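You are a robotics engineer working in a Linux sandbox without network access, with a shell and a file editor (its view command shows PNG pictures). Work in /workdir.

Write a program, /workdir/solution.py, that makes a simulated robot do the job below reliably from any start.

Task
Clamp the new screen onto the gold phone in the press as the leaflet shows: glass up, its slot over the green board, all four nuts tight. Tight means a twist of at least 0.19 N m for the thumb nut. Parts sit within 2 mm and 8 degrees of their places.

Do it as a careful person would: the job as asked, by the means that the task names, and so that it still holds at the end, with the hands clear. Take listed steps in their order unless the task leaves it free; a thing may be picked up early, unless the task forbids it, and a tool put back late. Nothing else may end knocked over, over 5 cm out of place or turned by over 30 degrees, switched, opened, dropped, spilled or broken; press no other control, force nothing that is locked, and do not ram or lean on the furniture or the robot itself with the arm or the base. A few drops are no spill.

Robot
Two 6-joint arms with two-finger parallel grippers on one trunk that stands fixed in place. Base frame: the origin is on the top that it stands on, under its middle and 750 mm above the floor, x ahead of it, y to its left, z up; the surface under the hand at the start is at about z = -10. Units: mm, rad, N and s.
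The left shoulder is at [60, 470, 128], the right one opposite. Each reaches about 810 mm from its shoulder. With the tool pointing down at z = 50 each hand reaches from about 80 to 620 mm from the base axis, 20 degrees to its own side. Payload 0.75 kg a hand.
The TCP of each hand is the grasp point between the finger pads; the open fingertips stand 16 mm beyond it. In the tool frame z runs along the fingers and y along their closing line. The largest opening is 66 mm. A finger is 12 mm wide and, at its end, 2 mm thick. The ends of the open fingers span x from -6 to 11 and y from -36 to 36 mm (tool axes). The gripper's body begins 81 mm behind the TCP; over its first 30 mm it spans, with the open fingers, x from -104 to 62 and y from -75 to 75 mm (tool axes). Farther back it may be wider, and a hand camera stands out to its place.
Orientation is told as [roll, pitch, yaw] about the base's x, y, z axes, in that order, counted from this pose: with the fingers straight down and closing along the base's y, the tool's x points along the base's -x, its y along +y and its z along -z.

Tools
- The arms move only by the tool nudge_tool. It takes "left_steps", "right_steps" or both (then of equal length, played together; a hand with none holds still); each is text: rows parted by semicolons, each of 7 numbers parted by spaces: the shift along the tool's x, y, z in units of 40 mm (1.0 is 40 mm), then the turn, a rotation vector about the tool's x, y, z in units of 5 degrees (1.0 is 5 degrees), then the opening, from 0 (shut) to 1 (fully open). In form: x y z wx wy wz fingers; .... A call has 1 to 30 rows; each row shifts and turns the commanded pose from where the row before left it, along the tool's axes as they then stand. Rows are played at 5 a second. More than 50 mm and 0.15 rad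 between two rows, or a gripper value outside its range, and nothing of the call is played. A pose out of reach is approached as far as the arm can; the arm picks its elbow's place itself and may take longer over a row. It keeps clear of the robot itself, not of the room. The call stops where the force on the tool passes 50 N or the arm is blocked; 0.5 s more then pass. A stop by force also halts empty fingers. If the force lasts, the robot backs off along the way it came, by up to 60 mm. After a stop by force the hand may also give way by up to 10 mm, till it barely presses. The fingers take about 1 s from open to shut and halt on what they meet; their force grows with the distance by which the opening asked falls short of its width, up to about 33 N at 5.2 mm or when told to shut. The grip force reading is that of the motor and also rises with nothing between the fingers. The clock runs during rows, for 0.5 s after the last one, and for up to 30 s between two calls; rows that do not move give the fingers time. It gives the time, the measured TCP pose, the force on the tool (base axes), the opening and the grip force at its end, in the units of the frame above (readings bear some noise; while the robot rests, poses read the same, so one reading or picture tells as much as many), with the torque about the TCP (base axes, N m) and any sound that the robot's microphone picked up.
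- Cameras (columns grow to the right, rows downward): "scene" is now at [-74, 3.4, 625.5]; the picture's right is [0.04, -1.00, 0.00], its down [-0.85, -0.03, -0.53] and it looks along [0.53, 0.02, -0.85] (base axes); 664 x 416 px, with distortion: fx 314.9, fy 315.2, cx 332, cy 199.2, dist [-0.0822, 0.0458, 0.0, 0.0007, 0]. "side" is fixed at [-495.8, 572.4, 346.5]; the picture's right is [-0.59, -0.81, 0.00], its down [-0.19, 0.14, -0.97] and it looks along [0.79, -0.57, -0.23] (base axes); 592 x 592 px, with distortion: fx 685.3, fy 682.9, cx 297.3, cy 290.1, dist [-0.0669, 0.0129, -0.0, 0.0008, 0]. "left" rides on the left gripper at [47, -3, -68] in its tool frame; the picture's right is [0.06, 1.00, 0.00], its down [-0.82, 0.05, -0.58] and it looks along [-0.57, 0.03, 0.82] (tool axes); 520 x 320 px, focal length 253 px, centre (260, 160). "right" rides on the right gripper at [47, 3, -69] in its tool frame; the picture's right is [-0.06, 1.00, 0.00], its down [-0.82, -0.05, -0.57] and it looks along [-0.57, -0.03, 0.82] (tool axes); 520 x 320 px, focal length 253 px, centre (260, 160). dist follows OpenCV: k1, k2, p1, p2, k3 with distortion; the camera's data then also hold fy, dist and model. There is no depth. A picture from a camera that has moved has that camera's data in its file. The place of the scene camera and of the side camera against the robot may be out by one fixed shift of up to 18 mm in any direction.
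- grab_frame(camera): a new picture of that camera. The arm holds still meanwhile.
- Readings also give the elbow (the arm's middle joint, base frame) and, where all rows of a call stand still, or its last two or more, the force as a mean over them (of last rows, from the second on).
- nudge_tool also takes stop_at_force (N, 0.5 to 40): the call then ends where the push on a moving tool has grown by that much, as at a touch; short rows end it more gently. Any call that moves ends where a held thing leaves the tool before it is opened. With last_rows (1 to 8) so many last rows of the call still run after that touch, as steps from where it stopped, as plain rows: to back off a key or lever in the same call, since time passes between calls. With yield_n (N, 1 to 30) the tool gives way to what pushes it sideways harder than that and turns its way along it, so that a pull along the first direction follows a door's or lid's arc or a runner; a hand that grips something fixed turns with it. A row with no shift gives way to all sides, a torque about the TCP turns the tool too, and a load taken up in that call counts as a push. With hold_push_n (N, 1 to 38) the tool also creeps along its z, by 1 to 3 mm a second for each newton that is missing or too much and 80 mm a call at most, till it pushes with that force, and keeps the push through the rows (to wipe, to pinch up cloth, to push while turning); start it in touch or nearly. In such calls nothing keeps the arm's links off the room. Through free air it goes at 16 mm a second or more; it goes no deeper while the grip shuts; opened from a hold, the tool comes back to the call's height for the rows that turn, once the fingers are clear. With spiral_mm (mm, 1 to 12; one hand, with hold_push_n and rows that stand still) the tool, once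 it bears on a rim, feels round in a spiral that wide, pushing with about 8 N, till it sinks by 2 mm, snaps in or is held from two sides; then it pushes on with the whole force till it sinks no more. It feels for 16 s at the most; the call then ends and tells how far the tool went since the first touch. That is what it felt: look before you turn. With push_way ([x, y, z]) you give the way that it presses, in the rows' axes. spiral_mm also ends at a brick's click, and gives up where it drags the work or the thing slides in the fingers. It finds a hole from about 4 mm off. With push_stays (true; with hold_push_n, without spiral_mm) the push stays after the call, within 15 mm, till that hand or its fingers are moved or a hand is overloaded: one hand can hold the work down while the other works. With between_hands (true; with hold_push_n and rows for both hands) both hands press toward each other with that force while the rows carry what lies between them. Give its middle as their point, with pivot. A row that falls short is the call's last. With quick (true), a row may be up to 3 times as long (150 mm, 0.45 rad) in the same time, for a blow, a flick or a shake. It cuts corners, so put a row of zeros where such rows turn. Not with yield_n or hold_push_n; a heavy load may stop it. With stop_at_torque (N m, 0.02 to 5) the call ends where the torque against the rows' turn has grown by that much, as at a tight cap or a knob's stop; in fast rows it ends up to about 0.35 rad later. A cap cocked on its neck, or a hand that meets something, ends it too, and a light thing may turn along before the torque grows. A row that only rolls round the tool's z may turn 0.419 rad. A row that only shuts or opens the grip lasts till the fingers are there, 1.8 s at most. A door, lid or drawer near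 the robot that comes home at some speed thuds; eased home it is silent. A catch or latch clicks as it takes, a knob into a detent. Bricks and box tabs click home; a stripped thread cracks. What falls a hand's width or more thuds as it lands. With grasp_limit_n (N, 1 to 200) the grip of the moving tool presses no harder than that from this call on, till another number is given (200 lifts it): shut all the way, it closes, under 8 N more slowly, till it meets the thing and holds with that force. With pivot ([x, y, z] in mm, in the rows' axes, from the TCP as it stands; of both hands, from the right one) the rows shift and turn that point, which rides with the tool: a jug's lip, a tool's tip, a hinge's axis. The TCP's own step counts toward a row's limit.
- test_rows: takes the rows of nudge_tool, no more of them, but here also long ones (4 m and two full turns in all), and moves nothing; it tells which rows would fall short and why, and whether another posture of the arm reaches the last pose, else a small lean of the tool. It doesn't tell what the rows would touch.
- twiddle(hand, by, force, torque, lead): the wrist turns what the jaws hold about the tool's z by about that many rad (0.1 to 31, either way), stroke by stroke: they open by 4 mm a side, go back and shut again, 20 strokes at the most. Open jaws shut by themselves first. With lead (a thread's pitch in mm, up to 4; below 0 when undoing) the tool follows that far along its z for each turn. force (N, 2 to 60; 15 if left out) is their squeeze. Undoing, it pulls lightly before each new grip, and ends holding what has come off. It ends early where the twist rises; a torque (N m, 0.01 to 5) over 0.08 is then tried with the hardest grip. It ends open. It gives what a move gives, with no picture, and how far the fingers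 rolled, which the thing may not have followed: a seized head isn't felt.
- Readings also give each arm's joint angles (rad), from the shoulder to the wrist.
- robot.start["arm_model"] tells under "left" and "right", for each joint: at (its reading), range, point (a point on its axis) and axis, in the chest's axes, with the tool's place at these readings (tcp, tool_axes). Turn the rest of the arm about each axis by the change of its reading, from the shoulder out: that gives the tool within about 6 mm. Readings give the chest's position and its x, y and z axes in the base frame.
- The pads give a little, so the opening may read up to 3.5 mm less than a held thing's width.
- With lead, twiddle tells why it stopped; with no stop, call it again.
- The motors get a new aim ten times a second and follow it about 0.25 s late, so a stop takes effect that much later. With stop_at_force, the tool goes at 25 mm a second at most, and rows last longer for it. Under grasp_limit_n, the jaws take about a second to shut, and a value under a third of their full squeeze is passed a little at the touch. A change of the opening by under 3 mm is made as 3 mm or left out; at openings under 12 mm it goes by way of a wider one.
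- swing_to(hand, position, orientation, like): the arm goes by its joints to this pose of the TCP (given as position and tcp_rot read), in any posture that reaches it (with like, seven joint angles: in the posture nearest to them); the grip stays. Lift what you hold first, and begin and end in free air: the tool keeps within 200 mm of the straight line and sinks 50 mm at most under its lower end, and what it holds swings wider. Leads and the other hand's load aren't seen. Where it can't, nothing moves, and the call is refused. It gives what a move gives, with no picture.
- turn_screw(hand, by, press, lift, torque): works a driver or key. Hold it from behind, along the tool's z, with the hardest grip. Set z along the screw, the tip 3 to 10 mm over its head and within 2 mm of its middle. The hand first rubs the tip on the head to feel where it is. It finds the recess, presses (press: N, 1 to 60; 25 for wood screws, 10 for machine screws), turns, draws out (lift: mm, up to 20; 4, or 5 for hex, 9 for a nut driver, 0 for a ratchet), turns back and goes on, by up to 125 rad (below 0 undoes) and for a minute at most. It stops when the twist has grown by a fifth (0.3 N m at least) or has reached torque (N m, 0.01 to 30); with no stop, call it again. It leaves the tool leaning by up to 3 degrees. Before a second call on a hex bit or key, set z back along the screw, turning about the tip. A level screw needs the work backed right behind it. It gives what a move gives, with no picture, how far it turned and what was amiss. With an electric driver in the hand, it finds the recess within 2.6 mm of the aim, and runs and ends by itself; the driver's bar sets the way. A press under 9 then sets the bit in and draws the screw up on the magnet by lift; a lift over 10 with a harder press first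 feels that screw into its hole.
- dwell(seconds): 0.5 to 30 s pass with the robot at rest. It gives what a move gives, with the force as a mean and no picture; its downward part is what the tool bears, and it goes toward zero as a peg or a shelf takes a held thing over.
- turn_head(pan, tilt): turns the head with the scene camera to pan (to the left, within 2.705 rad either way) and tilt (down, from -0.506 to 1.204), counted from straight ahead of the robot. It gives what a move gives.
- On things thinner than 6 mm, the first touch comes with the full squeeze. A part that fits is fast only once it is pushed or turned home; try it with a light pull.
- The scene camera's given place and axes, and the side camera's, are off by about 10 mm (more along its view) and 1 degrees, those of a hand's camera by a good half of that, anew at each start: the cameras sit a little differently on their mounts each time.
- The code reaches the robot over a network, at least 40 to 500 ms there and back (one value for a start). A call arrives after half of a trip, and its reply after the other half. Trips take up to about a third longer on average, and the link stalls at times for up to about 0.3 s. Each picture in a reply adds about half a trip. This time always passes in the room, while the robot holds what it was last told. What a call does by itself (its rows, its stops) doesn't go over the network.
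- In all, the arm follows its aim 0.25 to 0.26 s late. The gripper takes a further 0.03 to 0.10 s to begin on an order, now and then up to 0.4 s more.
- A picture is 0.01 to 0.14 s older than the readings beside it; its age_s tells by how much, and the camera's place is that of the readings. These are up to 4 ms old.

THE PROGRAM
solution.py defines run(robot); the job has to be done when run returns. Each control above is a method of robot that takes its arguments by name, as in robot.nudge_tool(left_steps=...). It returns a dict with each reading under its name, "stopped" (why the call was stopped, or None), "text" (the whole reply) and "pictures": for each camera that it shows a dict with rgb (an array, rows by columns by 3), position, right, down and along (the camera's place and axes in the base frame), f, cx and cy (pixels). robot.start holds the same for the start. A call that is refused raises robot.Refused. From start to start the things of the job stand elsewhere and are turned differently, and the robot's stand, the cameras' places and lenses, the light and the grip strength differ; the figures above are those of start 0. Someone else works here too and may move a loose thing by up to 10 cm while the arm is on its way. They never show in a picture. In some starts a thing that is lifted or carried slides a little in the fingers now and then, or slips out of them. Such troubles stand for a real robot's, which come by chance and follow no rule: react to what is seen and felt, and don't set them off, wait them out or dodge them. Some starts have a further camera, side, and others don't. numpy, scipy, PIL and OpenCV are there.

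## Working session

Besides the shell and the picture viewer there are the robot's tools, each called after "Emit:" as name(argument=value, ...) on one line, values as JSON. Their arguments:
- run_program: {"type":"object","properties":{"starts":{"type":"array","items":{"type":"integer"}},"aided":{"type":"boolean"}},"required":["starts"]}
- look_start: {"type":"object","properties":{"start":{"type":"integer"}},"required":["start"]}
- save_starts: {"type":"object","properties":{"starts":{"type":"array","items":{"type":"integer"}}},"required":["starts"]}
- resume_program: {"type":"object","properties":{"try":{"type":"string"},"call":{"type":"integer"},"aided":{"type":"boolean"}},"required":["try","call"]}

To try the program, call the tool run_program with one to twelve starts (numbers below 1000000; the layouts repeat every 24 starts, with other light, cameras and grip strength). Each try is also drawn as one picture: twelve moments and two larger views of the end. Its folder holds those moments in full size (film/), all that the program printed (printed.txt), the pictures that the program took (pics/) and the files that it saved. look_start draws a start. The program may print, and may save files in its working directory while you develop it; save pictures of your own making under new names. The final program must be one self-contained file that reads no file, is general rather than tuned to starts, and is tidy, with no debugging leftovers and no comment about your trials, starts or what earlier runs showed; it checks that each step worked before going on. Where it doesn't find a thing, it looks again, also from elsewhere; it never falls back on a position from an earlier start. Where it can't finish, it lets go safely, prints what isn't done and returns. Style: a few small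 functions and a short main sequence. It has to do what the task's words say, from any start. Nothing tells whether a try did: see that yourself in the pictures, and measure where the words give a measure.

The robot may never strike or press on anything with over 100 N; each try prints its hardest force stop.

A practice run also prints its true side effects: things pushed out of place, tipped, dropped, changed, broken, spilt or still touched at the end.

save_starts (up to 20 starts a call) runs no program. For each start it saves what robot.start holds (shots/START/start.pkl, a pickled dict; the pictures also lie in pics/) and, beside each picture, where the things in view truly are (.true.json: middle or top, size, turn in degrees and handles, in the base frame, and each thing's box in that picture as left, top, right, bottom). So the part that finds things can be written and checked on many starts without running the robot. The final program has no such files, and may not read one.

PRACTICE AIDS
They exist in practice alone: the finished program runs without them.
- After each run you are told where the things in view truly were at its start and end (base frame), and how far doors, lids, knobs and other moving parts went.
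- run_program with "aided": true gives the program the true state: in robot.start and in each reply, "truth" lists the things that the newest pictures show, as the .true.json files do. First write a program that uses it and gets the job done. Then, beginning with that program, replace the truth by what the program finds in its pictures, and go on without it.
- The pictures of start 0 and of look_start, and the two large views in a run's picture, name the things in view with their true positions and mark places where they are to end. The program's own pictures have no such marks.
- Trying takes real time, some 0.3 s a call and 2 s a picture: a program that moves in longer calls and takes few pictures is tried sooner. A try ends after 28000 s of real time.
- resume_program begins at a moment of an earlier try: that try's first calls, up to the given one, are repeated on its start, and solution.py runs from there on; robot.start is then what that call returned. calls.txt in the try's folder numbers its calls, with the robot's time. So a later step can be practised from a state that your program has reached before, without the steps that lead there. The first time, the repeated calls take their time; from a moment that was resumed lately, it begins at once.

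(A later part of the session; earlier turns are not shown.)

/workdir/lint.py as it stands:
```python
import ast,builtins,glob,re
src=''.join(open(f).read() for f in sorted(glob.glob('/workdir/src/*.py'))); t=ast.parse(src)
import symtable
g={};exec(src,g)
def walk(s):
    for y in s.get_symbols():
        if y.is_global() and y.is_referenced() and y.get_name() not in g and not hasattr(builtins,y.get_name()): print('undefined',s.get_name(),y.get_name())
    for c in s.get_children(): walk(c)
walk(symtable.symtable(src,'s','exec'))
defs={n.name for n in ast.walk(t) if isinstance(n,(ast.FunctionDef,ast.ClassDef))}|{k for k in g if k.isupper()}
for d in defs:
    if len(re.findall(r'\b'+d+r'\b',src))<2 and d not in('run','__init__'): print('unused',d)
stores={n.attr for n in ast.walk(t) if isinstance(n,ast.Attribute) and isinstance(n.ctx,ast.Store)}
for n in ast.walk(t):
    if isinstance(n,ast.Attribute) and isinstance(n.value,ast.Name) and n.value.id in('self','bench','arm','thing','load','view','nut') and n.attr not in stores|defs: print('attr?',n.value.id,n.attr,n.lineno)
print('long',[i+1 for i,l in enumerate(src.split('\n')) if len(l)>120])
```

Emit:
run_program(starts=[193,199,201,202,203,204,205,206,207,208,213,215])

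```text
start 193: the program ran to its end; ended at 3129 s after 2085 calls; force stops 0; side effects: none; picture: runs/076_start193/film.png
truly, at the start (base frame, mm): press base middle [211.0, -217.0, 37.0], turned 5.0 degrees; brass peg middle [361.0, 48.0, 25.0], turned 147.0 degrees; brass peg middle [370.0, -60.0, 19.0], turned -156.0 degrees; brass peg middle [335.0, -34.0, 19.0], turned -43.0 degrees; brass peg middle [406.0, -243.0, 19.0], turned 1.0 degrees; brass peg middle [349.0, -206.0, 19.0], turned -97.0 degrees; brass peg middle [297.0, 102.0, 19.0], turned 158.0 degrees; gold phone middle [317.0, -346.0, 4.0], turned -14.0 degrees; new screen middle [339.0, -448.0, 12.0], turned 0.0 degrees; blue rubber pad middle [177.0, -592.0, 3.0], turned 63.0 degrees; pressure plate middle [518.0, -446.0, 5.0], turned 12.0 degrees; red clamp bar middle [462.0, -123.0, 5.0], turned -149.0 degrees; red clamp bar middle [468.0, -323.0, 5.0], turned 32.0 degrees; yellow washer middle [461.0, 6.0, 3.0], turned -158.0 degrees; yellow washer middle [144.0, 42.0, 3.0], turned -31.0 degrees; yellow washer middle [368.0, 46.0, 3.0], turned -106.0 degrees
truly, at the end (base frame, mm): press base middle [241.0, -202.0, 37.0], turned -4.0 degrees; brass peg middle [186.0, -236.0, 23.0], turned 41.0 degrees; brass peg middle [296.0, -168.0, 23.0], turned -48.0 degrees; brass peg middle [191.0, -161.0, 23.0], turned -112.0 degrees; brass peg middle [314.0, -207.0, 23.0], turned 11.0 degrees; brass peg middle [170.0, -197.0, 23.0], turned -80.0 degrees; brass peg middle [291.0, -243.0, 23.0], turned -54.0 degrees; gold phone middle [242.0, -202.0, 21.0], turned -4.0 degrees; new screen middle [243.0, -202.0, 26.0], turned -4.0 degrees; blue rubber pad middle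 [243.0, -203.0, 31.0], turned 175.0 degrees; pressure plate middle [242.0, -202.0, 39.0], turned -5.0 degrees; red clamp bar middle [209.0, -200.0, 50.0], turned 176.0 degrees; red clamp bar middle [274.0, -204.0, 50.0], turned 176.0 degrees; yellow washer middle [206.0, -250.0, 58.0], turned 63.0 degrees; yellow washer middle [213.0, -150.0, 58.0], turned -25.0 degrees; yellow washer middle [271.0, -254.0, 58.0], turned -76.0 degrees
   459 pad [ 177. -592.] q0.97 right 0.3 [-18.   0.   0.] cost 6.3 RELAY [ 270. -350.]
1773 the fingers lost a nut.
The screen is clamped and all four nuts are tight.
end: fitted 20 call 2085 t 5409 cpu 161 pa1.3 pl1.6 wa1.3 nu1.5 nu1.6 nu1.3 nu1.7 T11:51 T11:41 T11:51 T11:45 T11:59 T11:55 T12:82

start 199: the program ran to its end; ended at 2343 s after 1557 calls; force stops 0; side effects: none; picture: runs/076_start199/film.png
truly, at the start (base frame, mm): press base middle [275.0, -86.0, 37.0], turned -98.0 degrees; brass peg middle [132.0, -196.0, 18.0], turned 50.0 degrees; brass peg middle [169.0, 45.0, 18.0], turned 120.0 degrees; brass peg middle [357.0, 94.0, 18.0], turned -45.0 degrees; brass peg middle [400.0, 111.0, 18.0], turned 163.0 degrees; brass peg middle [142.0, 114.0, 18.0], turned 112.0 degrees; brass peg middle [354.0, -223.0, 18.0], turned 138.0 degrees; gold phone middle [40.0, -139.0, 4.0], turned -83.0 degrees; new screen middle [206.0, -330.0, 12.0], turned 6.0 degrees; blue rubber pad middle [248.0, -496.0, 3.0], turned 109.0 degrees; pressure plate middle [516.0, -495.0, 5.0], turned -145.0 degrees; red clamp bar middle [381.0, -95.0, 5.0], turned -6.0 degrees; red clamp bar middle [408.0, -281.0, 5.0], turned -1.0 degrees; yellow washer middle [219.0, -232.0, 3.0], turned 89.0 degrees; yellow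 washer middle [92.0, 190.0, 3.0], turned 60.0 degrees; yellow washer middle [289.0, 221.0, 3.0], turned -103.0 degrees
truly, at the end (base frame, mm): press base middle [274.0, -88.0, 37.0], turned -99.0 degrees; brass peg middle [262.0, -158.0, 22.0], turned 36.0 degrees; brass peg middle [302.0, -145.0, 22.0], turned 94.0 degrees; brass peg middle [319.0, -43.0, 22.0], turned -64.0 degrees; brass peg middle [175.0, -106.0, 6.0], turned 98.0 degrees; brass peg middle [245.0, -31.0, 22.0], turned 92.0 degrees; brass peg middle [285.0, -18.0, 22.0], turned -177.0 degrees; gold phone middle [274.0, -88.0, 21.0], turned -99.0 degrees; new screen middle [272.0, -88.0, 26.0], turned -101.0 degrees; blue rubber pad middle [273.0, -88.0, 30.0], turned -101.0 degrees; pressure plate middle [272.0, -88.0, 38.0], turned -101.0 degrees; red clamp bar middle [278.0, -56.0, 49.0], turned -99.0 degrees; red clamp bar middle [269.0, -120.0, 49.0], turned -99.0 degrees; yellow washer middle [318.0, -127.0, 57.0], turned 19.0 degrees; yellow washer middle [230.0, -49.0, 57.0], turned 149.0 degrees; yellow washer middle [328.0, -64.0, 57.0], turned -71.0 degrees
  STOCK 1554 20 -> 19
Not done: a peg is not in its place.
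end: fitted 19 call 1557 t 4546 cpu 129 ba2.2 nu1.3 nu1.3 T9:53 T9:45 T9:57 T8:64 T9:58 T9:53 T10:58

start 201: the program ran to its end; ended at 3298 s after 2019 calls; force stops 1, the hardest at 50 N; side effects: none; picture: runs/076_start201/film.png
truly, at the start (base frame, mm): press base middle [263.0, -115.0, 33.0], turned -92.0 degrees; brass peg middle [182.0, 129.0, 14.0], turned 165.0 degrees; brass peg middle [427.0, 139.0, 14.0], turned -117.0 degrees; brass peg middle [101.0, 29.0, 14.0], turned -163.0 degrees; brass peg middle [160.0, 93.0, 14.0], turned -137.0 degrees; brass peg middle [399.0, 32.0, 14.0], turned -15.0 degrees; brass peg middle [361.0, -121.0, 14.0], turned 4.0 degrees; gold phone middle [357.0, -282.0, -1.0], turned 128.0 degrees; new screen middle [158.0, -283.0, 6.0], turned 9.0 degrees; blue rubber pad middle [273.0, -496.0, -2.0], turned -17.0 degrees; pressure plate middle [430.0, -539.0, 0.0], turned -143.0 degrees; red clamp bar middle [446.0, -346.0, 0.0], turned 179.0 degrees; red clamp bar middle [410.0, -64.0, 0.0], turned -72.0 degrees; yellow washer middle [108.0, 114.0, -2.0], turned 114.0 degrees; yellow washer middle [378.0, 207.0, -2.0], turned -59.0 degrees; yellow washer middle [446.0, 192.0, -2.0], turned -122.0 degrees
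truly, at the end (base frame, mm): press base middle [251.0, -134.0, 33.0], turned -99.0 degrees; brass peg middle [298.0, -87.0, 18.0], turned 137.0 degrees; brass peg middle [221.0, -75.0, 18.0], turned 157.0 degrees; brass peg middle [281.0, -193.0, 18.0], turned -170.0 degrees; brass peg middle [204.0, -181.0, 18.0], turned -59.0 degrees; brass peg middle [262.0, -60.0, 18.0], turned -23.0 degrees; brass peg middle [240.0, -206.0, 18.0], turned -86.0 degrees; gold phone middle [251.0, -133.0, 16.0], turned -99.0 degrees; new screen middle [251.0, -133.0, 22.0], turned -99.0 degrees; blue rubber pad middle [252.0, -132.0, 26.0], turned 81.0 degrees; pressure plate middle [250.0, -133.0, 35.0], turned -99.0 degrees; red clamp bar middle [256.0, -100.0, 46.0], turned 81.0 degrees; red clamp bar middle [245.0, -167.0, 46.0], turned -99.0 degrees; yellow washer middle [195.0, -160.0, 54.0], turned 13.0 degrees; yellow washer middle [205.0, -92.0, 54.0], turned 149.0 degrees; yellow washer middle [306.0, -108.0, 54.0], turned -118.0 degrees
263 the peg does not go in.
   470 toppled peg [ 385. -164.] q0.66 right 0 [4. 0. 0.] cost 2.3 RELAY [ 410.  -231.5]
   531 toppled peg [ 410. -210.] q0.76 right 0.6 [4. 0. 0.] cost 6.2 RELAY [ 375. -175.]
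   !! stopped 1284  row 4 (right hand): the force on the tool passed its limit at 50 N (the reading
The screen is clamped and all four nuts are tight.
end: fitted 20 call 2019 t 5618 cpu 235 pl1.2 ba1.3 wa1.6 wa1.4 T9:63 T9:35 T9:79 T10:48 T9:80 T10:52 T9:77

start 202: the program ran to its end; ended at 2955 s after 1997 calls; force stops 0; side effects: none; picture: runs/076_start202/film.png
truly, at the start (base frame, mm): press base middle [287.0, 31.0, 31.0], turned -85.0 degrees; brass peg middle [304.0, 224.0, 14.0], turned 170.0 degrees; brass peg middle [167.0, 130.0, 14.0], turned 42.0 degrees; brass peg middle [148.0, -57.0, 14.0], turned -174.0 degrees; brass peg middle [442.0, 164.0, 14.0], turned 46.0 degrees; brass peg middle [199.0, -3.0, 14.0], turned -155.0 degrees; brass peg middle [322.0, 335.0, 14.0], turned -109.0 degrees; gold phone middle [235.0, -147.0, 0.0], turned -4.0 degrees; new screen middle [405.0, -193.0, 9.0], turned 26.0 degrees; blue rubber pad middle [168.0, -331.0, -1.0], turned 26.0 degrees; pressure plate middle [487.0, -346.0, 1.0], turned -153.0 degrees; red clamp bar middle [400.0, 73.0, 1.0], turned 40.0 degrees; red clamp bar middle [381.0, -107.0, 1.0], turned 78.0 degrees; yellow washer middle [384.0, 212.0, -1.0], turned 4.0 degrees; yellow washer middle [59.0, 304.0, -1.0], turned -68.0 degrees; yellow washer middle [158.0, -18.0, -1.0], turned -59.0 degrees
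truly, at the end (base frame, mm): press base middle [263.0, 54.0, 31.0], turned -98.0 degrees; brass peg middle [291.0, 2.0, 17.0], turned -143.0 degrees; brass peg middle [273.0, 119.0, 17.0], turned 37.0 degrees; brass peg middle [305.0, 97.0, 18.0], turned -177.0 degrees; brass peg middle [235.0, 106.0, 18.0], turned -53.0 degrees; brass peg middle [255.0, -11.0, 18.0], turned -143.0 degrees; brass peg middle [223.0, 11.0, 17.0], turned 37.0 degrees; gold phone middle [264.0, 55.0, 16.0], turned 81.0 degrees; new screen middle [262.0, 53.0, 21.0], turned 84.0 degrees; blue rubber pad middle [263.0, 52.0, 25.0], turned -97.0 degrees; pressure plate middle [262.0, 54.0, 32.0], turned -98.0 degrees; red clamp bar middle [267.0, 84.0, 42.0], turned 82.0 degrees; red clamp bar middle [259.0, 24.0, 42.0], turned 82.0 degrees; yellow washer middle [223.0, 89.0, 49.0], turned 18.0 degrees; yellow washer middle [214.0, 32.0, 49.0], turned -143.0 degrees; yellow washer middle [313.0, 76.0, 49.0], turned -104.0 degrees
1836 the fingers lost a nut.
The screen is clamped and all four nuts are tight.
end: fitted 20 call 1997 t 6368 cpu 139 pa1.4 ba1.3 wa1.3 nu1.4 T9:51 T9:50 T10:47 T11:28 T11:51 T12:45 T13:50

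start 203: the program ran to its end; ended at 2339 s after 1618 calls; force stops 0; side effects: none; picture: runs/076_start203/film.png
truly, at the start (base frame, mm): press base middle [286.0, -55.0, 34.0], turned -96.0 degrees; brass peg middle [372.0, 201.0, 17.0], turned 140.0 degrees; brass peg middle [434.0, 183.0, 17.0], turned 23.0 degrees; brass peg middle [361.0, 324.0, 17.0], turned -31.0 degrees; brass peg middle [421.0, 240.0, 17.0], turned 142.0 degrees; brass peg middle [167.0, -65.0, 17.0], turned 153.0 degrees; brass peg middle [360.0, 274.0, 17.0], turned 95.0 degrees; gold phone middle [288.0, -218.0, 3.0], turned 174.0 degrees; new screen middle [363.0, -332.0, 11.0], turned -13.0 degrees; blue rubber pad middle [236.0, -452.0, 2.0], turned -129.0 degrees; pressure plate middle [521.0, -481.0, 4.0], turned 35.0 degrees; red clamp bar middle [134.0, -165.0, 4.0], turned 156.0 degrees; red clamp bar middle [425.0, -146.0, 4.0], turned 161.0 degrees; yellow washer middle [395.0, -233.0, 2.0], turned 33.0 degrees; yellow washer middle [392.0, -38.0, 2.0], turned 37.0 degrees; yellow washer middle [444.0, 29.0, 2.0], turned 151.0 degrees
truly, at the end (base frame, mm): press base middle [274.0, -67.0, 34.0], turned -105.0 degrees; brass peg middle [292.0, -3.0, 21.0], turned 124.0 degrees; brass peg middle [321.0, -30.0, 21.0], turned -30.0 degrees; brass peg middle [227.0, -105.0, 21.0], turned -60.0 degrees; brass peg middle [253.0, -11.0, 21.0], turned -4.0 degrees; brass peg middle [256.0, -132.0, 21.0], turned 124.0 degrees; brass peg middle [295.0, -123.0, 21.0], turned 176.0 degrees; gold phone middle [275.0, -67.0, 19.0], turned -105.0 degrees; new screen middle [273.0, -68.0, 24.0], turned -105.0 degrees; blue rubber pad middle [274.0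, -67.0, 28.0], turned 75.0 degrees; pressure plate middle [273.0, -68.0, 36.0], turned 76.0 degrees; red clamp bar middle [266.0, -97.0, 45.0], turned 75.0 degrees; red clamp bar middle [282.0, -38.0, 45.0], turned 74.0 degrees; yellow washer middle [311.0, -109.0, 53.0], turned -22.0 degrees; yellow washer middle [327.0, -51.0, 53.0], turned -159.0 degrees; yellow washer middle [221.0, -85.0, 53.0], turned 53.0 degrees
The screen is clamped and all four nuts are tight.
end: fitted 20 call 1618 t 4648 cpu 121 pa1.2 ba1.3 wa1.4 nu1.6 T8:53 T7:41 T8:56 T8:59 T8:49 T9:52 T8:50

start 204: the program ran to its end; ended at 2300 s after 1615 calls; force stops 0; side effects: none; picture: runs/076_start204/film.png
truly, at the start (base frame, mm): press base middle [254.0, -18.0, 31.0], turned -90.0 degrees; brass peg middle [302.0, 374.0, 12.0], turned -161.0 degrees; brass peg middle [324.0, 211.0, 12.0], turned -137.0 degrees; brass peg middle [112.0, 212.0, 12.0], turned 175.0 degrees; brass peg middle [269.0, 341.0, 12.0], turned 164.0 degrees; brass peg middle [312.0, 93.0, 12.0], turned 161.0 degrees; brass peg middle [144.0, 16.0, 12.0], turned 93.0 degrees; gold phone middle [65.0, -163.0, -3.0], turned -126.0 degrees; new screen middle [236.0, -192.0, 5.0], turned -9.0 degrees; blue rubber pad middle [326.0, -425.0, -4.0], turned 86.0 degrees; pressure plate middle [516.0, -262.0, -2.0], turned -56.0 degrees; red clamp bar middle [413.0, -25.0, -2.0], turned -106.0 degrees; red clamp bar middle [379.0, -216.0, -2.0], turned 6.0 degrees; yellow washer middle [387.0, 153.0, -4.0], turned -165.0 degrees; yellow washer middle [93.0, -35.0, -4.0], turned -74.0 degrees; yellow washer middle [331.0, 137.0, -4.0], turned -38.0 degrees
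truly, at the end (base frame, mm): press base middle [253.0, -30.0, 31.0], turned -96.0 degrees; brass peg middle [221.0, 27.0, 16.0], turned 70.0 degrees; brass peg middle [297.0, 19.0, 16.0], turned -171.0 degrees; brass peg middle [261.0, 43.0, 16.0], turned -175.0 degrees; brass peg middle [209.0, -78.0, 16.0], turned -43.0 degrees; brass peg middle [285.0, -87.0, 16.0], turned 128.0 degrees; brass peg middle [245.0, -102.0, 16.0], turned 55.0 degrees; gold phone middle [253.0, -29.0, 14.0], turned -97.0 degrees; new screen middle [252.0, -29.0, 20.0], turned -96.0 degrees; blue rubber pad middle [252.0, -29.0, 24.0], turned 83.0 degrees; pressure plate middle [253.0, -28.0, 33.0], turned 83.0 degrees; red clamp bar middle [256.0, 2.0, 43.0], turned -97.0 degrees; red clamp bar middle [249.0, -62.0, 43.0], turned -97.0 degrees; yellow washer middle [198.0, -56.0, 52.0], turned 60.0 degrees; yellow washer middle [300.0, -68.0, 52.0], turned 150.0 degrees; yellow washer middle [307.0, -3.0, 52.0], turned -2.0 degrees
The screen is clamped and all four nuts are tight.
end: fitted 20 call 1615 t 4499 cpu 126 nu1.4 T7:48 T8:62 T7:42 T8:77 T8:58 T8:24 T8:57

start 205: the program ran to its end; ended at 3290 s after 1988 calls; force stops 0; side effects: none; picture: runs/076_start205/film.png
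truly, at the start (base frame, mm): press base middle [297.0, -30.0, 33.0], turned -92.0 degrees; brass peg middle [211.0, 77.0, 15.0], turned -105.0 degrees; brass peg middle [422.0, 324.0, 15.0], turned -66.0 degrees; brass peg middle [455.0, -28.0, 15.0], turned -97.0 degrees; brass peg middle [410.0, 128.0, 15.0], turned -130.0 degrees; brass peg middle [196.0, -120.0, 15.0], turned -161.0 degrees; brass peg middle [498.0, 135.0, 15.0], turned -144.0 degrees; gold phone middle [347.0, -202.0, 1.0], turned 87.0 degrees; new screen middle [206.0, -288.0, 8.0], turned 0.0 degrees; blue rubber pad middle [254.0, -427.0, -1.0], turned 18.0 degrees; pressure plate middle [449.0, -346.0, 2.0], turned 22.0 degrees; red clamp bar middle [139.0, 31.0, 2.0], turned -143.0 degrees; red clamp bar middle [468.0, -168.0, 2.0], turned -158.0 degrees; yellow washer middle [432.0, 176.0, -1.0], turned -49.0 degrees; yellow washer middle [349.0, 108.0, -1.0], turned 101.0 degrees; yellow washer middle [383.0, -73.0, -1.0], turned 106.0 degrees
truly, at the end (base frame, mm): press base middle [282.0, -50.0, 33.0], turned -100.0 degrees; brass peg middle [327.0, -6.0, 19.0], turned -116.0 degrees; brass peg middle [254.0, 7.0, 19.0], turned -155.0 degrees; brass peg middle [310.0, -106.0, 19.0], turned -116.0 degrees; brass peg middle [294.0, 19.0, 19.0], turned -148.0 degrees; brass peg middle [270.0, -118.0, 19.0], turned 177.0 degrees; brass peg middle [237.0, -93.0, 19.0], turned -176.0 degrees; gold phone middle [282.0, -50.0, 17.0], turned 81.0 degrees; new screen middle [282.0, -50.0, 22.0], turned -99.0 degrees; blue rubber pad middle [283.0, -49.0, 27.0], turned 80.0 degrees; pressure plate middle [282.0, -51.0, 35.0], turned 80.0 degrees; red clamp bar middle [287.0, -19.0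, 45.0], turned -100.0 degrees; red clamp bar middle [276.0, -81.0, 45.0], turned 80.0 degrees; yellow washer middle [239.0, -10.0, 53.0], turned -12.0 degrees; yellow washer middle [227.0, -72.0, 53.0], turned 122.0 degrees; yellow washer middle [324.0, -90.0, 53.0], turned -76.0 degrees
The screen is clamped and all four nuts are tight.
end: fitted 20 call 1988 t 6712 cpu 139 ba1.6 wa1.3 wa1.2 nu1.8 nu1.9 T21:43 T21:39 T21:62 T20:51 T21:48 T21:49 T22:57

start 206: the program ran to its end; ended at 3226 s after 1717 calls; force stops 0; side effects: none; picture: runs/076_start206/film.png
truly, at the start (base frame, mm): press base middle [280.0, -117.0, 33.0], turned -79.0 degrees; brass peg middle [365.0, 169.0, 16.0], turned -159.0 degrees; brass peg middle [203.0, 231.0, 16.0], turned 48.0 degrees; brass peg middle [270.0, 31.0, 4.0], turned 132.0 degrees; brass peg middle [270.0, 242.0, 16.0], turned 108.0 degrees; brass peg middle [430.0, 171.0, 16.0], turned -155.0 degrees; brass peg middle [408.0, -69.0, 16.0], turned -165.0 degrees; gold phone middle [290.0, -273.0, 3.0], turned 17.0 degrees; new screen middle [298.0, -374.0, 12.0], turned 7.0 degrees; blue rubber pad middle [238.0, -487.0, 2.0], turned 100.0 degrees; pressure plate middle [449.0, -396.0, 4.0], turned 80.0 degrees; red clamp bar middle [392.0, -251.0, 4.0], turned -178.0 degrees; red clamp bar middle [434.0, -181.0, 4.0], turned 9.0 degrees; yellow washer middle [245.0, 8.0, 2.0], turned 71.0 degrees; yellow washer middle [162.0, -104.0, 2.0], turned 69.0 degrees; yellow washer middle [155.0, -44.0, 2.0], turned 143.0 degrees
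truly, at the end (base frame, mm): press base middle [280.0, -119.0, 33.0], turned -80.0 degrees; brass peg middle [306.0, -66.0, 20.0], turned -156.0 degrees; brass peg middle [268.0, -54.0, 20.0], turned 43.0 degrees; brass peg middle [323.0, -159.0, 20.0], turned 114.0 degrees; brass peg middle [237.0, -78.0, 20.0], turned 55.0 degrees; brass peg middle [253.0, -172.0, 20.0], turned 85.0 degrees; brass peg middle [291.0, -184.0, 20.0], turned -156.0 degrees; gold phone middle [281.0, -120.0, 18.0], turned 100.0 degrees; new screen middle [278.0, -117.0, 23.0], turned 100.0 degrees; blue rubber pad middle [279.0, -117.0, 27.0], turned -80.0 degrees; pressure plate middle [278.0, -119.0, 35.0], turned 100.0 degrees; red clamp bar middle [284.0, -148.0, 44.0], turned 100.0 degrees; red clamp bar middle [274.0, -89.0, 44.0], turned -80.0 degrees; yellow washer middle [329.0, -140.0, 52.0], turned -12.0 degrees; yellow washer middle [320.0, -82.0, 52.0], turned 46.0 degrees; yellow washer middle [239.0, -156.0, 52.0], turned 79.0 degrees
   270 toppled peg [266.  28.] q0.56 left 0.6 [4. 0. 0.] cost 12.6 RELAY [ 375. -105.]
The screen is clamped and all four nuts are tight.
end: fitted 20 call 1717 t 6334 cpu 286 nu1.2 T9:73 T10:68 T11:59 T10:62 T10:63 T10:65 T11:78

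start 207: the program ran to its end; ended at 4289 s after 2285 calls; force stops 0; side effects: none; picture: runs/076_start207/film.png
truly, at the start (base frame, mm): press base middle [191.0, -33.0, 38.0], turned 171.0 degrees; brass peg middle [412.0, -32.0, 19.0], turned 143.0 degrees; brass peg middle [394.0, 26.0, 19.0], turned 124.0 degrees; brass peg middle [70.0, 134.0, 19.0], turned 118.0 degrees; brass peg middle [424.0, 174.0, 19.0], turned -14.0 degrees; brass peg middle [321.0, -140.0, 19.0], turned 93.0 degrees; brass peg middle [361.0, 371.0, 19.0], turned 68.0 degrees; gold phone middle [540.0, -408.0, 4.0], turned 51.0 degrees; new screen middle [218.0, -295.0, 12.0], turned -26.0 degrees; blue rubber pad middle [415.0, -408.0, 3.0], turned 85.0 degrees; pressure plate middle [65.0, -267.0, 5.0], turned -73.0 degrees; red clamp bar middle [411.0, -137.0, 5.0], turned 6.0 degrees; red clamp bar middle [541.0, -241.0, 5.0], turned -88.0 degrees; yellow washer middle [154.0, 261.0, 3.0], turned -40.0 degrees; yellow washer middle [294.0, 260.0, 3.0], turned -97.0 degrees; yellow washer middle [428.0, 111.0, 3.0], turned 100.0 degrees
truly, at the end (base frame, mm): press base middle [187.0, -52.0, 38.0], turned 171.0 degrees; brass peg middle [234.0, -99.0, 23.0], turned -87.0 degrees; brass peg middle [245.0, -22.0, 23.0], turned -53.0 degrees; brass peg middle [114.0, -41.0, 23.0], turned 160.0 degrees; brass peg middle [140.0, -6.0, 23.0], turned 69.0 degrees; brass peg middle [259.0, -63.0, 23.0], turned 126.0 degrees; brass peg middle [128.0, -83.0, 23.0], turned 47.0 degrees; gold phone middle [187.0, -52.0, 21.0], turned -8.0 degrees; new screen middle [186.0, -52.0, 27.0], turned -9.0 degrees; blue rubber pad middle [188.0, -53.0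, 31.0], turned -9.0 degrees; pressure plate middle [187.0, -52.0, 40.0], turned -9.0 degrees; red clamp bar middle [154.0, -48.0, 50.0], turned -8.0 degrees; red clamp bar middle [220.0, -57.0, 50.0], turned -9.0 degrees; yellow washer middle [212.0, -107.0, 59.0], turned -137.0 degrees; yellow washer middle [161.0, 3.0, 59.0], turned -107.0 degrees; yellow washer middle [146.0, -99.0, 59.0], turned 59.0 degrees
The screen is clamped and all four nuts are tight.
end: fitted 20 call 2285 t 8381 cpu 192 ph1.3 sc2.4 ba1.9 wa1.7 wa1.7 T20:45 T21:45 T21:48 T21:43 T21:46 T21:52 T21:49

start 208: the program ran to its end; ended at 3300 s after 2137 calls; force stops 0; side effects: none; picture: runs/076_start208/film.png
truly, at the start (base frame, mm): press base middle [227.0, -18.0, 29.0], turned -92.0 degrees; brass peg middle [141.0, 118.0, 12.0], turned 76.0 degrees; brass peg middle [47.0, 64.0, 12.0], turned 180.0 degrees; brass peg middle [389.0, 101.0, 12.0], turned 104.0 degrees; brass peg middle [485.0, 237.0, 12.0], turned 74.0 degrees; brass peg middle [293.0, 154.0, 12.0], turned -161.0 degrees; brass peg middle [368.0, -13.0, 12.0], turned -136.0 degrees; gold phone middle [219.0, -173.0, -1.0], turned -1.0 degrees; new screen middle [210.0, -259.0, 7.0], turned -10.0 degrees; blue rubber pad middle [247.0, -511.0, -2.0], turned -83.0 degrees; pressure plate middle [413.0, -366.0, -1.0], turned -121.0 degrees; red clamp bar middle [319.0, -301.0, -1.0], turned 146.0 degrees; red clamp bar middle [78.0, -171.0, -1.0], turned -133.0 degrees; yellow washer middle [136.0, 39.0, -2.0], turned -148.0 degrees; yellow washer middle [335.0, 300.0, -2.0], turned -67.0 degrees; yellow washer middle [463.0, 317.0, -2.0], turned -32.0 degrees
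truly, at the end (base frame, mm): press base middle [202.0, -41.0, 29.0], turned -94.0 degrees; brass peg middle [240.0, 4.0, 16.0], turned 72.0 degrees; brass peg middle [233.0, -90.0, 16.0], turned 71.0 degrees; brass peg middle [207.0, 25.0, 16.0], turned 71.0 degrees; brass peg middle [171.0, 9.0, 16.0], turned -49.0 degrees; brass peg middle [165.0, -86.0, 16.0], turned -19.0 degrees; brass peg middle [198.0, -106.0, 16.0], turned -139.0 degrees; gold phone middle [202.0, -40.0, 14.0], turned 86.0 degrees; new screen middle [202.0, -39.0, 19.0], turned 87.0 degrees; blue rubber pad middle [202.0, -40.0, 23.0], turned -93.0 degrees; pressure plate middle [202.0, -40.0, 30.0], turned -92.0 degrees; red clamp bar middle [201.0, -71.0, 40.0], turned 86.0 degrees; red clamp bar middle [205.0, -11.0, 40.0], turned 85.0 degrees; yellow washer middle [246.0, -74.0, 47.0], turned -139.0 degrees; yellow washer middle [249.0, -14.0, 47.0], turned -43.0 degrees; yellow washer middle [159.0, -7.0, 47.0], turned -21.0 degrees
360 the peg does not go in.
   413 toppled peg [362. -21.] q0.69 right -0.15 [4. 0. 0.] cost 3.4 RELAY [326.6  21.6]
   477 toppled peg [337.  36.] q0.69 left 0.6 [4. 0. 0.] cost 7.2 RELAY [340. -35.]
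   !! note 689 2 (row 2: the arm would meet the robot's body; short by 5.0 mm and 0.0 rad)
691 the fingers do not get round the pad.
   819 pad [ 246. -511.] q1.00 right 0 [-18.   0.   0.] cost 9.4 RELAY [ 235. -175.]
The screen is clamped and all four nuts are tight.
end: fitted 20 call 2137 t 6063 cpu 250 ba2.1 wa1.3 T10:40 T11:40 T10:54 T12:52 T11:50 T11:52 T11:50

start 213: the program ran to its end; ended at 2939 s after 1746 calls; force stops 0; side effects: none; picture: runs/076_start213/film.png
truly, at the start (base frame, mm): press base middle [258.0, -29.0, 36.0], turned -89.0 degrees; brass peg middle [359.0, -57.0, 18.0], turned 70.0 degrees; brass peg middle [296.0, 351.0, 18.0], turned -15.0 degrees; brass peg middle [417.0, 113.0, 18.0], turned 178.0 degrees; brass peg middle [382.0, -92.0, 18.0], turned -17.0 degrees; brass peg middle [88.0, 146.0, 18.0], turned 111.0 degrees; brass peg middle [172.0, 203.0, 18.0], turned -145.0 degrees; gold phone middle [232.0, -204.0, 4.0], turned -5.0 degrees; new screen middle [278.0, -325.0, 12.0], turned -3.0 degrees; blue rubber pad middle [308.0, -440.0, 3.0], turned -158.0 degrees; pressure plate middle [514.0, -306.0, 5.0], turned 1.0 degrees; red clamp bar middle [390.0, -204.0, 5.0], turned 153.0 degrees; red clamp bar middle [120.0, -226.0, 5.0], turned -169.0 degrees; yellow washer middle [62.0, 195.0, 3.0], turned -79.0 degrees; yellow washer middle [378.0, 39.0, 3.0], turned -117.0 degrees; yellow washer middle [381.0, 100.0, 3.0], turned 149.0 degrees
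truly, at the end (base frame, mm): press base middle [256.0, -32.0, 36.0], turned -91.0 degrees; brass peg middle [293.0, -84.0, 22.0], turned 78.0 degrees; brass peg middle [219.0, -83.0, 22.0], turned 137.0 degrees; brass peg middle [294.0, 18.0, 22.0], turned 165.0 degrees; brass peg middle [256.0, -102.0, 22.0], turned -7.0 degrees; brass peg middle [257.0, 38.0, 22.0], turned 137.0 degrees; brass peg middle [220.0, 19.0, 22.0], turned 102.0 degrees; gold phone middle [257.0, -32.0, 21.0], turned 90.0 degrees; new screen middle [257.0, -33.0, 26.0], turned 90.0 degrees; blue rubber pad middle [257.0, -31.0, 30.0], turned -90.0 degrees; pressure plate middle [257.0, -32.0, 38.0], turned 90.0 degrees; red clamp bar middle [257.0, -1.0, 48.0], turned 89.0 degrees; red clamp bar middle [256.0, -63.0, 48.0], turned 89.0 degrees; yellow washer middle [207.0, 0.0, 57.0], turned 9.0 degrees; yellow washer middle [305.0, -64.0, 56.0], turned -175.0 degrees; yellow washer middle [207.0, -63.0, 57.0], turned 15.0 degrees
   !! stopped 347  row 5 (right hand): the held thing left the tool; the commanded pose is now the
347 the right arm was stopped: stopped in row 5 (right hand): the held thing left the tool; the commanded pose is now the measured one.
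   435 plate [ 513. -307.] q0.96 right -0.3 [-49.   0.   0.] cost 13.4 RELAY [ 270. -210.]
The screen is clamped and all four nuts are tight.
end: fitted 20 call 1746 t 5616 cpu 168 wa1.2 wa1.6 T12:39 T12:55 T12:57 T13:52 T13:54 T12:60 T13:61

start 215: the program ran to its end; ended at 2411 s after 1497 calls; force stops 0; side effects: none; picture: runs/076_start215/film.png
truly, at the start (base frame, mm): press base middle [341.0, -26.0, 30.0], turned 81.0 degrees; brass peg middle [120.0, -33.0, 12.0], turned -163.0 degrees; brass peg middle [444.0, -103.0, 12.0], turned -70.0 degrees; brass peg middle [425.0, 239.0, 12.0], turned 179.0 degrees; brass peg middle [482.0, 181.0, 12.0], turned 87.0 degrees; brass peg middle [161.0, -55.0, 12.0], turned 34.0 degrees; brass peg middle [257.0, 330.0, 12.0], turned 45.0 degrees; gold phone middle [157.0, -175.0, -3.0], turned 169.0 degrees; new screen middle [201.0, -278.0, 5.0], turned -8.0 degrees; blue rubber pad middle [237.0, -444.0, -4.0], turned 137.0 degrees; pressure plate middle [421.0, -341.0, -2.0], turned -173.0 degrees; red clamp bar middle [112.0, 66.0, -2.0], turned -23.0 degrees; red clamp bar middle [368.0, -225.0, -2.0], turned -99.0 degrees; yellow washer middle [189.0, 188.0, -4.0], turned -1.0 degrees; yellow washer middle [94.0, 171.0, -4.0], turned 172.0 degrees; yellow washer middle [337.0, 115.0, -4.0], turned -76.0 degrees
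truly, at the end (base frame, mm): press base middle [341.0, -26.0, 30.0], turned 81.0 degrees; brass peg middle [295.0, -73.0, 16.0], turned -66.0 degrees; brass peg middle [330.0, -97.0, 16.0], turned -55.0 degrees; brass peg middle [311.0, 30.0, 16.0], turned 79.0 degrees; brass peg middle [386.0, 19.0, 16.0], turned 62.0 degrees; brass peg middle [370.0, -84.0, 16.0], turned -3.0 degrees; brass peg middle [352.0, 44.0, 16.0], turned 6.0 degrees; gold phone middle [340.0, -27.0, 15.0], turned -99.0 degrees; new screen middle [341.0, -25.0, 20.0], turned -98.0 degrees; blue rubber pad middle [341.0, -25.0, 25.0], turned 81.0 degrees; pressure plate middle [341.0, -26.0, 33.0], turned -99.0 degrees; red clamp bar middle [335.0, -58.0, 43.0], turned -98.0 degrees; red clamp bar middle [345.0, 6.0, 43.0], turned 82.0 degrees; yellow washer middle [394.0, -2.0, 52.0], turned 60.0 degrees; yellow washer middle [296.0, 13.0, 52.0], turned -108.0 degrees; yellow washer middle [287.0, -51.0, 52.0], turned -55.0 degrees
   !! stopped 341  row 5 (right hand): the held thing left the tool; the commanded pose is now the
341 the right arm was stopped: stopped in row 5 (right hand): the held thing left the tool; the commanded pose is now the measured one.
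   !! stopped 986  row 24 (left hand): the held thing left the tool; the commanded pose is now the
986 the left arm was stopped: stopped in row 24 (left hand): the held thing left the tool; the commanded pose is now the measured one.
1034 no loose washer is in view.
1080 no grasp takes a washer to its place.
1126 no loose washer is in view.
1172 no loose washer is in view.
1218 no loose washer is in view.
1264 no loose washer is in view.
1310 no grasp takes a washer to its place.
1356 no loose washer is in view.
1402 no grasp takes a washer to its place.
1448 no loose washer is in view.
1494 no loose washer is in view.
Stopping, since a step failed again and again.
Not done: a washer is not in its place; a nut is not in its place; the nuts are not all tight.
end: fitted 15 call 1497 t 2213 cpu 289 ph1.6 sc1.7 pa1.9 pl1.4 ba1.8 wa1.5
```

```bash
cd /workdir; ./mk
```

```text
1988 solution.py
```

```bash
cd /workdir; grep -n -E "EJECT|^step (9|10|11|12|13) " runs/076_start199/trace.txt | cut -c1-160; echo; grep -B7 -A3 "stopped 1284" runs/076_start201/trace.txt | tr -s ' ' | cut -c1-150; echo; grep -B4 -A4 "stopped 986" runs/076_start215/trace.txt | tr -s ' ' | cut -c1-130; cat src_075/*.py | cmp - solution.py && echo same-as-tested; grep -n -E "open\(|pickle|truth|print\(|^import|^from" solution.py; python lint.py | grep -v "undefined top"; grep -n "#" solution.py | cut -c1-170
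```

```text
394:step 9 plate call 475 t 704
450:step 10 bar call 517 t 777
493:step 11 bar call 553 t 838
525:step 12 washer call 581 t 881
557:step 13 washer call 620 t 924

 1279 load 0.92 [-2.8 -0.1 -1.1] pitch 0.6
 1279 refit press 0.85 [ 0.2 -0. -0.7 0. -0.1 0.2] z0.2
 1280 move z97.0 [ 1.2 -0.1 0.3 0.2 -0.1 0.2] F [0.7 1.7 3.3]
 1281 move z83.0 [-0.5 -0.4 -1.7 -0.2 0. 0.1] F [0.9 0.6 1.9]
 1282 load 0.89 [-2.7 -0.1 -1.3] pitch 0.6
 1282 refit press 0.93 [ 0. 0.1 0.1 0. -0. 0. ] z0.3
 1283 lower z75.6 [ 0.2 0.1 0.8 0. 0. -0. ] F [1.7 2.2 3.3]
 !! stopped 1284 row 4 (right hand): the force on the tool passed its limit at 50 N (the reading
 1284 lower z70.7 [ 0.7 0.6 3.2 0.3 -0.3 -0. ] F [0. 1.6 0.1]
 1285 load 0.84 0.81 0.86 [-2.8 -0.1 -1.2] pitch 0.4
 1286 rest z72.4 [-0.3 -0.1 0.3 -0.1 0.2 -0.1] F [ 0.8 -0.2 3.1]

 982 refit washer 0.94 [-0.4 0.5 0.4 -0. -0. 0.2] z0.4
 983 grip 19.5 32.7
 984 move z29.3 [-1.7 0.5 -1.9 -0.1 0.5 -0.1] F [-0.1 0.2 -6.4]
 985 load 0.93 [-3.2 0.6 -2.6] pitch 25.5
 !! stopped 986 row 24 (left hand): the held thing left the tool; the commanded pose is now the
 986 move z113.7 [-53.7 192.2 -3. 3.7 4.3 -26.8] F [ 0.4 -2.2 0.5]
 TROUBLE 986 move
Setback: the left arm was stopped: stopped in row 24 (left hand): the held thing left the tool; the commanded pose is now the meas
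 987 grip 0.0 25.5
same-as-tested
7:from collections import namedtuple
8:from contextlib import suppress
9:from copy import copy
10:from itertools import islice, product
12:import cv2
13:import numpy as np
14:from numpy import pi
15:from numpy.linalg import inv, norm
16:from scipy.linalg import block_diag
17:from scipy.optimize import least_squares
18:from scipy.spatial.transform import Rotation
1957:            print("Setback: %s." % trouble)
1973:    print("Not done: %s." % "; ".join(left) if left else "The screen is clamped and all four nuts are tight.")
1980:        return print("Nothing is done, since %s." % trouble)
1984:        print("Stopping, since %s." % trouble)
long []
25:# ---------------------------------------------------------------- poses
78:# ---------------------------------------------------------------- shapes
80:# Colours weigh a picture's red, green, blue and shine.
205:        shaded = norm(eye) < 180  # under the hand, its face is no brighter than its side
246:# ---------------------------------------------------------------- pictures
378:# ---------------------------------------------------------------- arms
630:# ---------------------------------------------------------------- finding things
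708:# ---------------------------------------------------------------- calibration
806:# ---------------------------------------------------------------- the bench
1017:        if self.next_part() == "washer":  # one that has slipped may well have fallen onto its stud
1211:# ---------------------------------------------------------------- choosing how to move a part
1272:            cost += 2 * np.random.random() * (bench.setbacks > 1)  # what keeps failing is tried another way
1296:                cost += 4 * max(0, -grip[0, 2]) * (thing.part == "peg")  # leaning to the camera, it hides its pin
1336:# ---------------------------------------------------------------- handling parts
1339:DRIFT = 0.6  # a hand that is pushed down strays away from its shoulder
1340:HOVER = 7  # fingertips that open on the stack would drag it along
1341:PARALLAX = 1.7  # a slab between the fingers shows only its far end, and seems this much farther off
1454:    if arm.width > width_of(thing, grip) + 1:  # fingertips that bear on the table can stall
1610:    wide = (1.007, 1.015, 1) if part == "peg" and not bench.missing("phone") else 1  # clear of the phone's edge
1652:# ---------------------------------------------------------------- turning the nuts
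1656:THREAD = 0.2  # a nut's way down for each rad
1658:LEAD = 0.45  # how far one pair of nuts goes ahead of the other
1659:TIGHT = {1: 0.5, 2: 0.44, 4: 0.37, 14: 0.26}  # the mean of so many rough readings, in N m, that shows a nut to be tight
1901:# ---------------------------------------------------------------- the job
1914:            bench.take_stock("peg")  # the pegs sit loosely, and any touch may have thrown one out
1932:        bench.load.arm.note(bench.robot.dwell(seconds=1.5))  # empty fingers need time to shut
```

View /workdir/runs/076_start215/film.png

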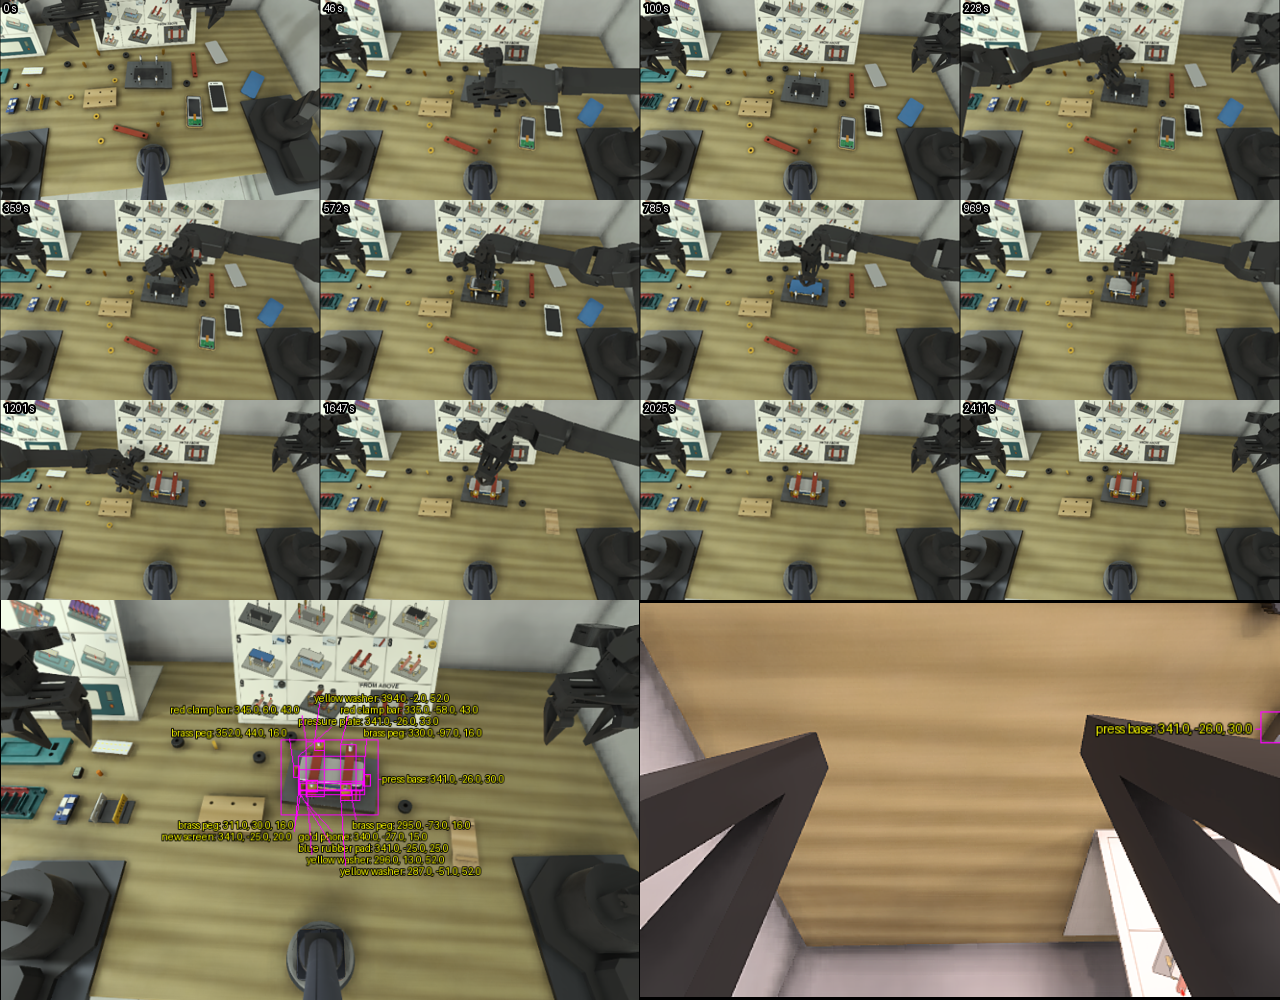

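View /workdir/runs/076_start204/film.png

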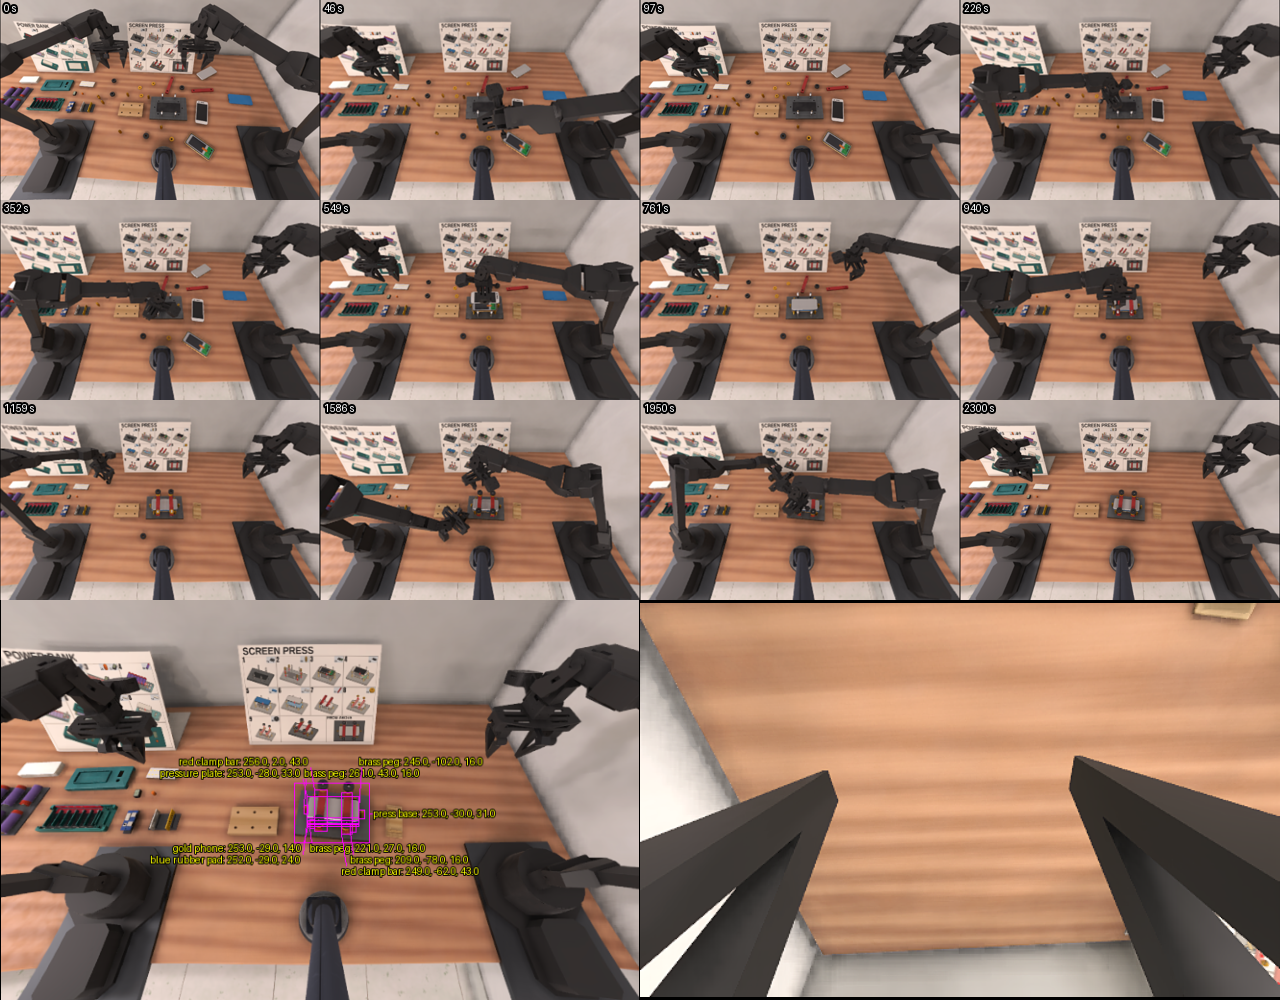

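```bash
cd /workdir; ls; ls -dt tries/* 2>/dev/null | head -20; wc -l solution.py; cat mk
```

```text
aims.pkl
dev
ed.py
lint.py
mk
mont.py
old
p1.py
p10.py
p11.py
p12.py
p13.py
p14.py
p15.py
p16.py
p17.py
p18.py
p19.py
p2.py
p20.py
p21.py
p22.py
p23.py
p24.py
p25.py
p3.py
p30.py
p31.py
p32.py
p4.py
p5.py
p6.py
p7.py
p8.py
p9.py
pics
plot.py
rooms.pkl
runs
shots
slabs.pkl
solution.py
src
src_051
src_061
src_071
src_073
src_075
src_ctx10
src_ctx4
src_ctx6
src_ctx7
src_ctx8
src_ctx9
start0
t100.py
t101.py
t102.py
t103.py
t104.py
t105.py
t106.py
t107.py
t108.py
t109.py
t110.py
t120.py
t121.py
t122.py
t123.py
t124.py
t125.py
t126.py
t127.py
t130.py
t131.py
t132.py
t133.py
t134.py
t135.py
t136.py
t140.py
t141.py
t142.py
t143.py
t144.py
t145.py
t17.pkl
t17.py
t18.py
t19.py
t20.pkl
t20.py
t21.py
t22.py
t23.py
t24.py
t25.py
t26.py
t27.py
t28.py
t29.py
t30.py
t31.py
t32.py
t33.py
t34.py
t35.py
t36.py
t37.py
t38.py
t39.py
t40.py
t41.py
t42.py
t43.py
t44.py
t45.py
t46.py
t47.py
t48.py
t49.py
t50.py
t51.py
t52.py
t53.py
t54.py
t55.py
t56.py
t57.py
t58.py
t59.py
t60.py
t61.py
t62.py
t63.py
t64.py
t65.py
t66.py
t67.py
t68.py
t69.py
t70.py
t71.py
t72.py
t73.py
t74.py
t75.py
t76.py
t77.py
t80.py
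t81.py
t82.py
t83.py
t84.py
t85.py
t86.py
t87.py
t88.py
t89.py
t90.py
t91.py
t92.py
t93.py
t94.py
t_load.py
tc.py
tr.py
trace.txt
tt
tx.py
v
vc.py
vl.py
vm.py
vp.py
vz.py
x_aim.py
x_cal.py
x_cyc.py
x_dev.py
x_drop.py
x_ej.py
x_hold.py
x_jos.py
x_off.py
x_open.py
x_rel.py
x_rep.py
x_scat.py
x_slab.py
x_step.py
x_tight.py
x_tr.py
x_tw.py
x_yaw.py
zoom.py
1988 solution.py
#!/bin/bash
# ./mk [extra files]: solution.py = src/*.py + extra
cd /workdir; cat src/*.py "$@" > solution.py; python -c "import ast;ast.parse(open('solution.py').read())" && wc -l solution.py
```

Emit:
save_starts(starts=[216])

```text
shots/216: start.pkl, pics/000_scene.true.json, pics/000_right.true.json, pics/000_left.true.json, pics/000_side.true.json
```

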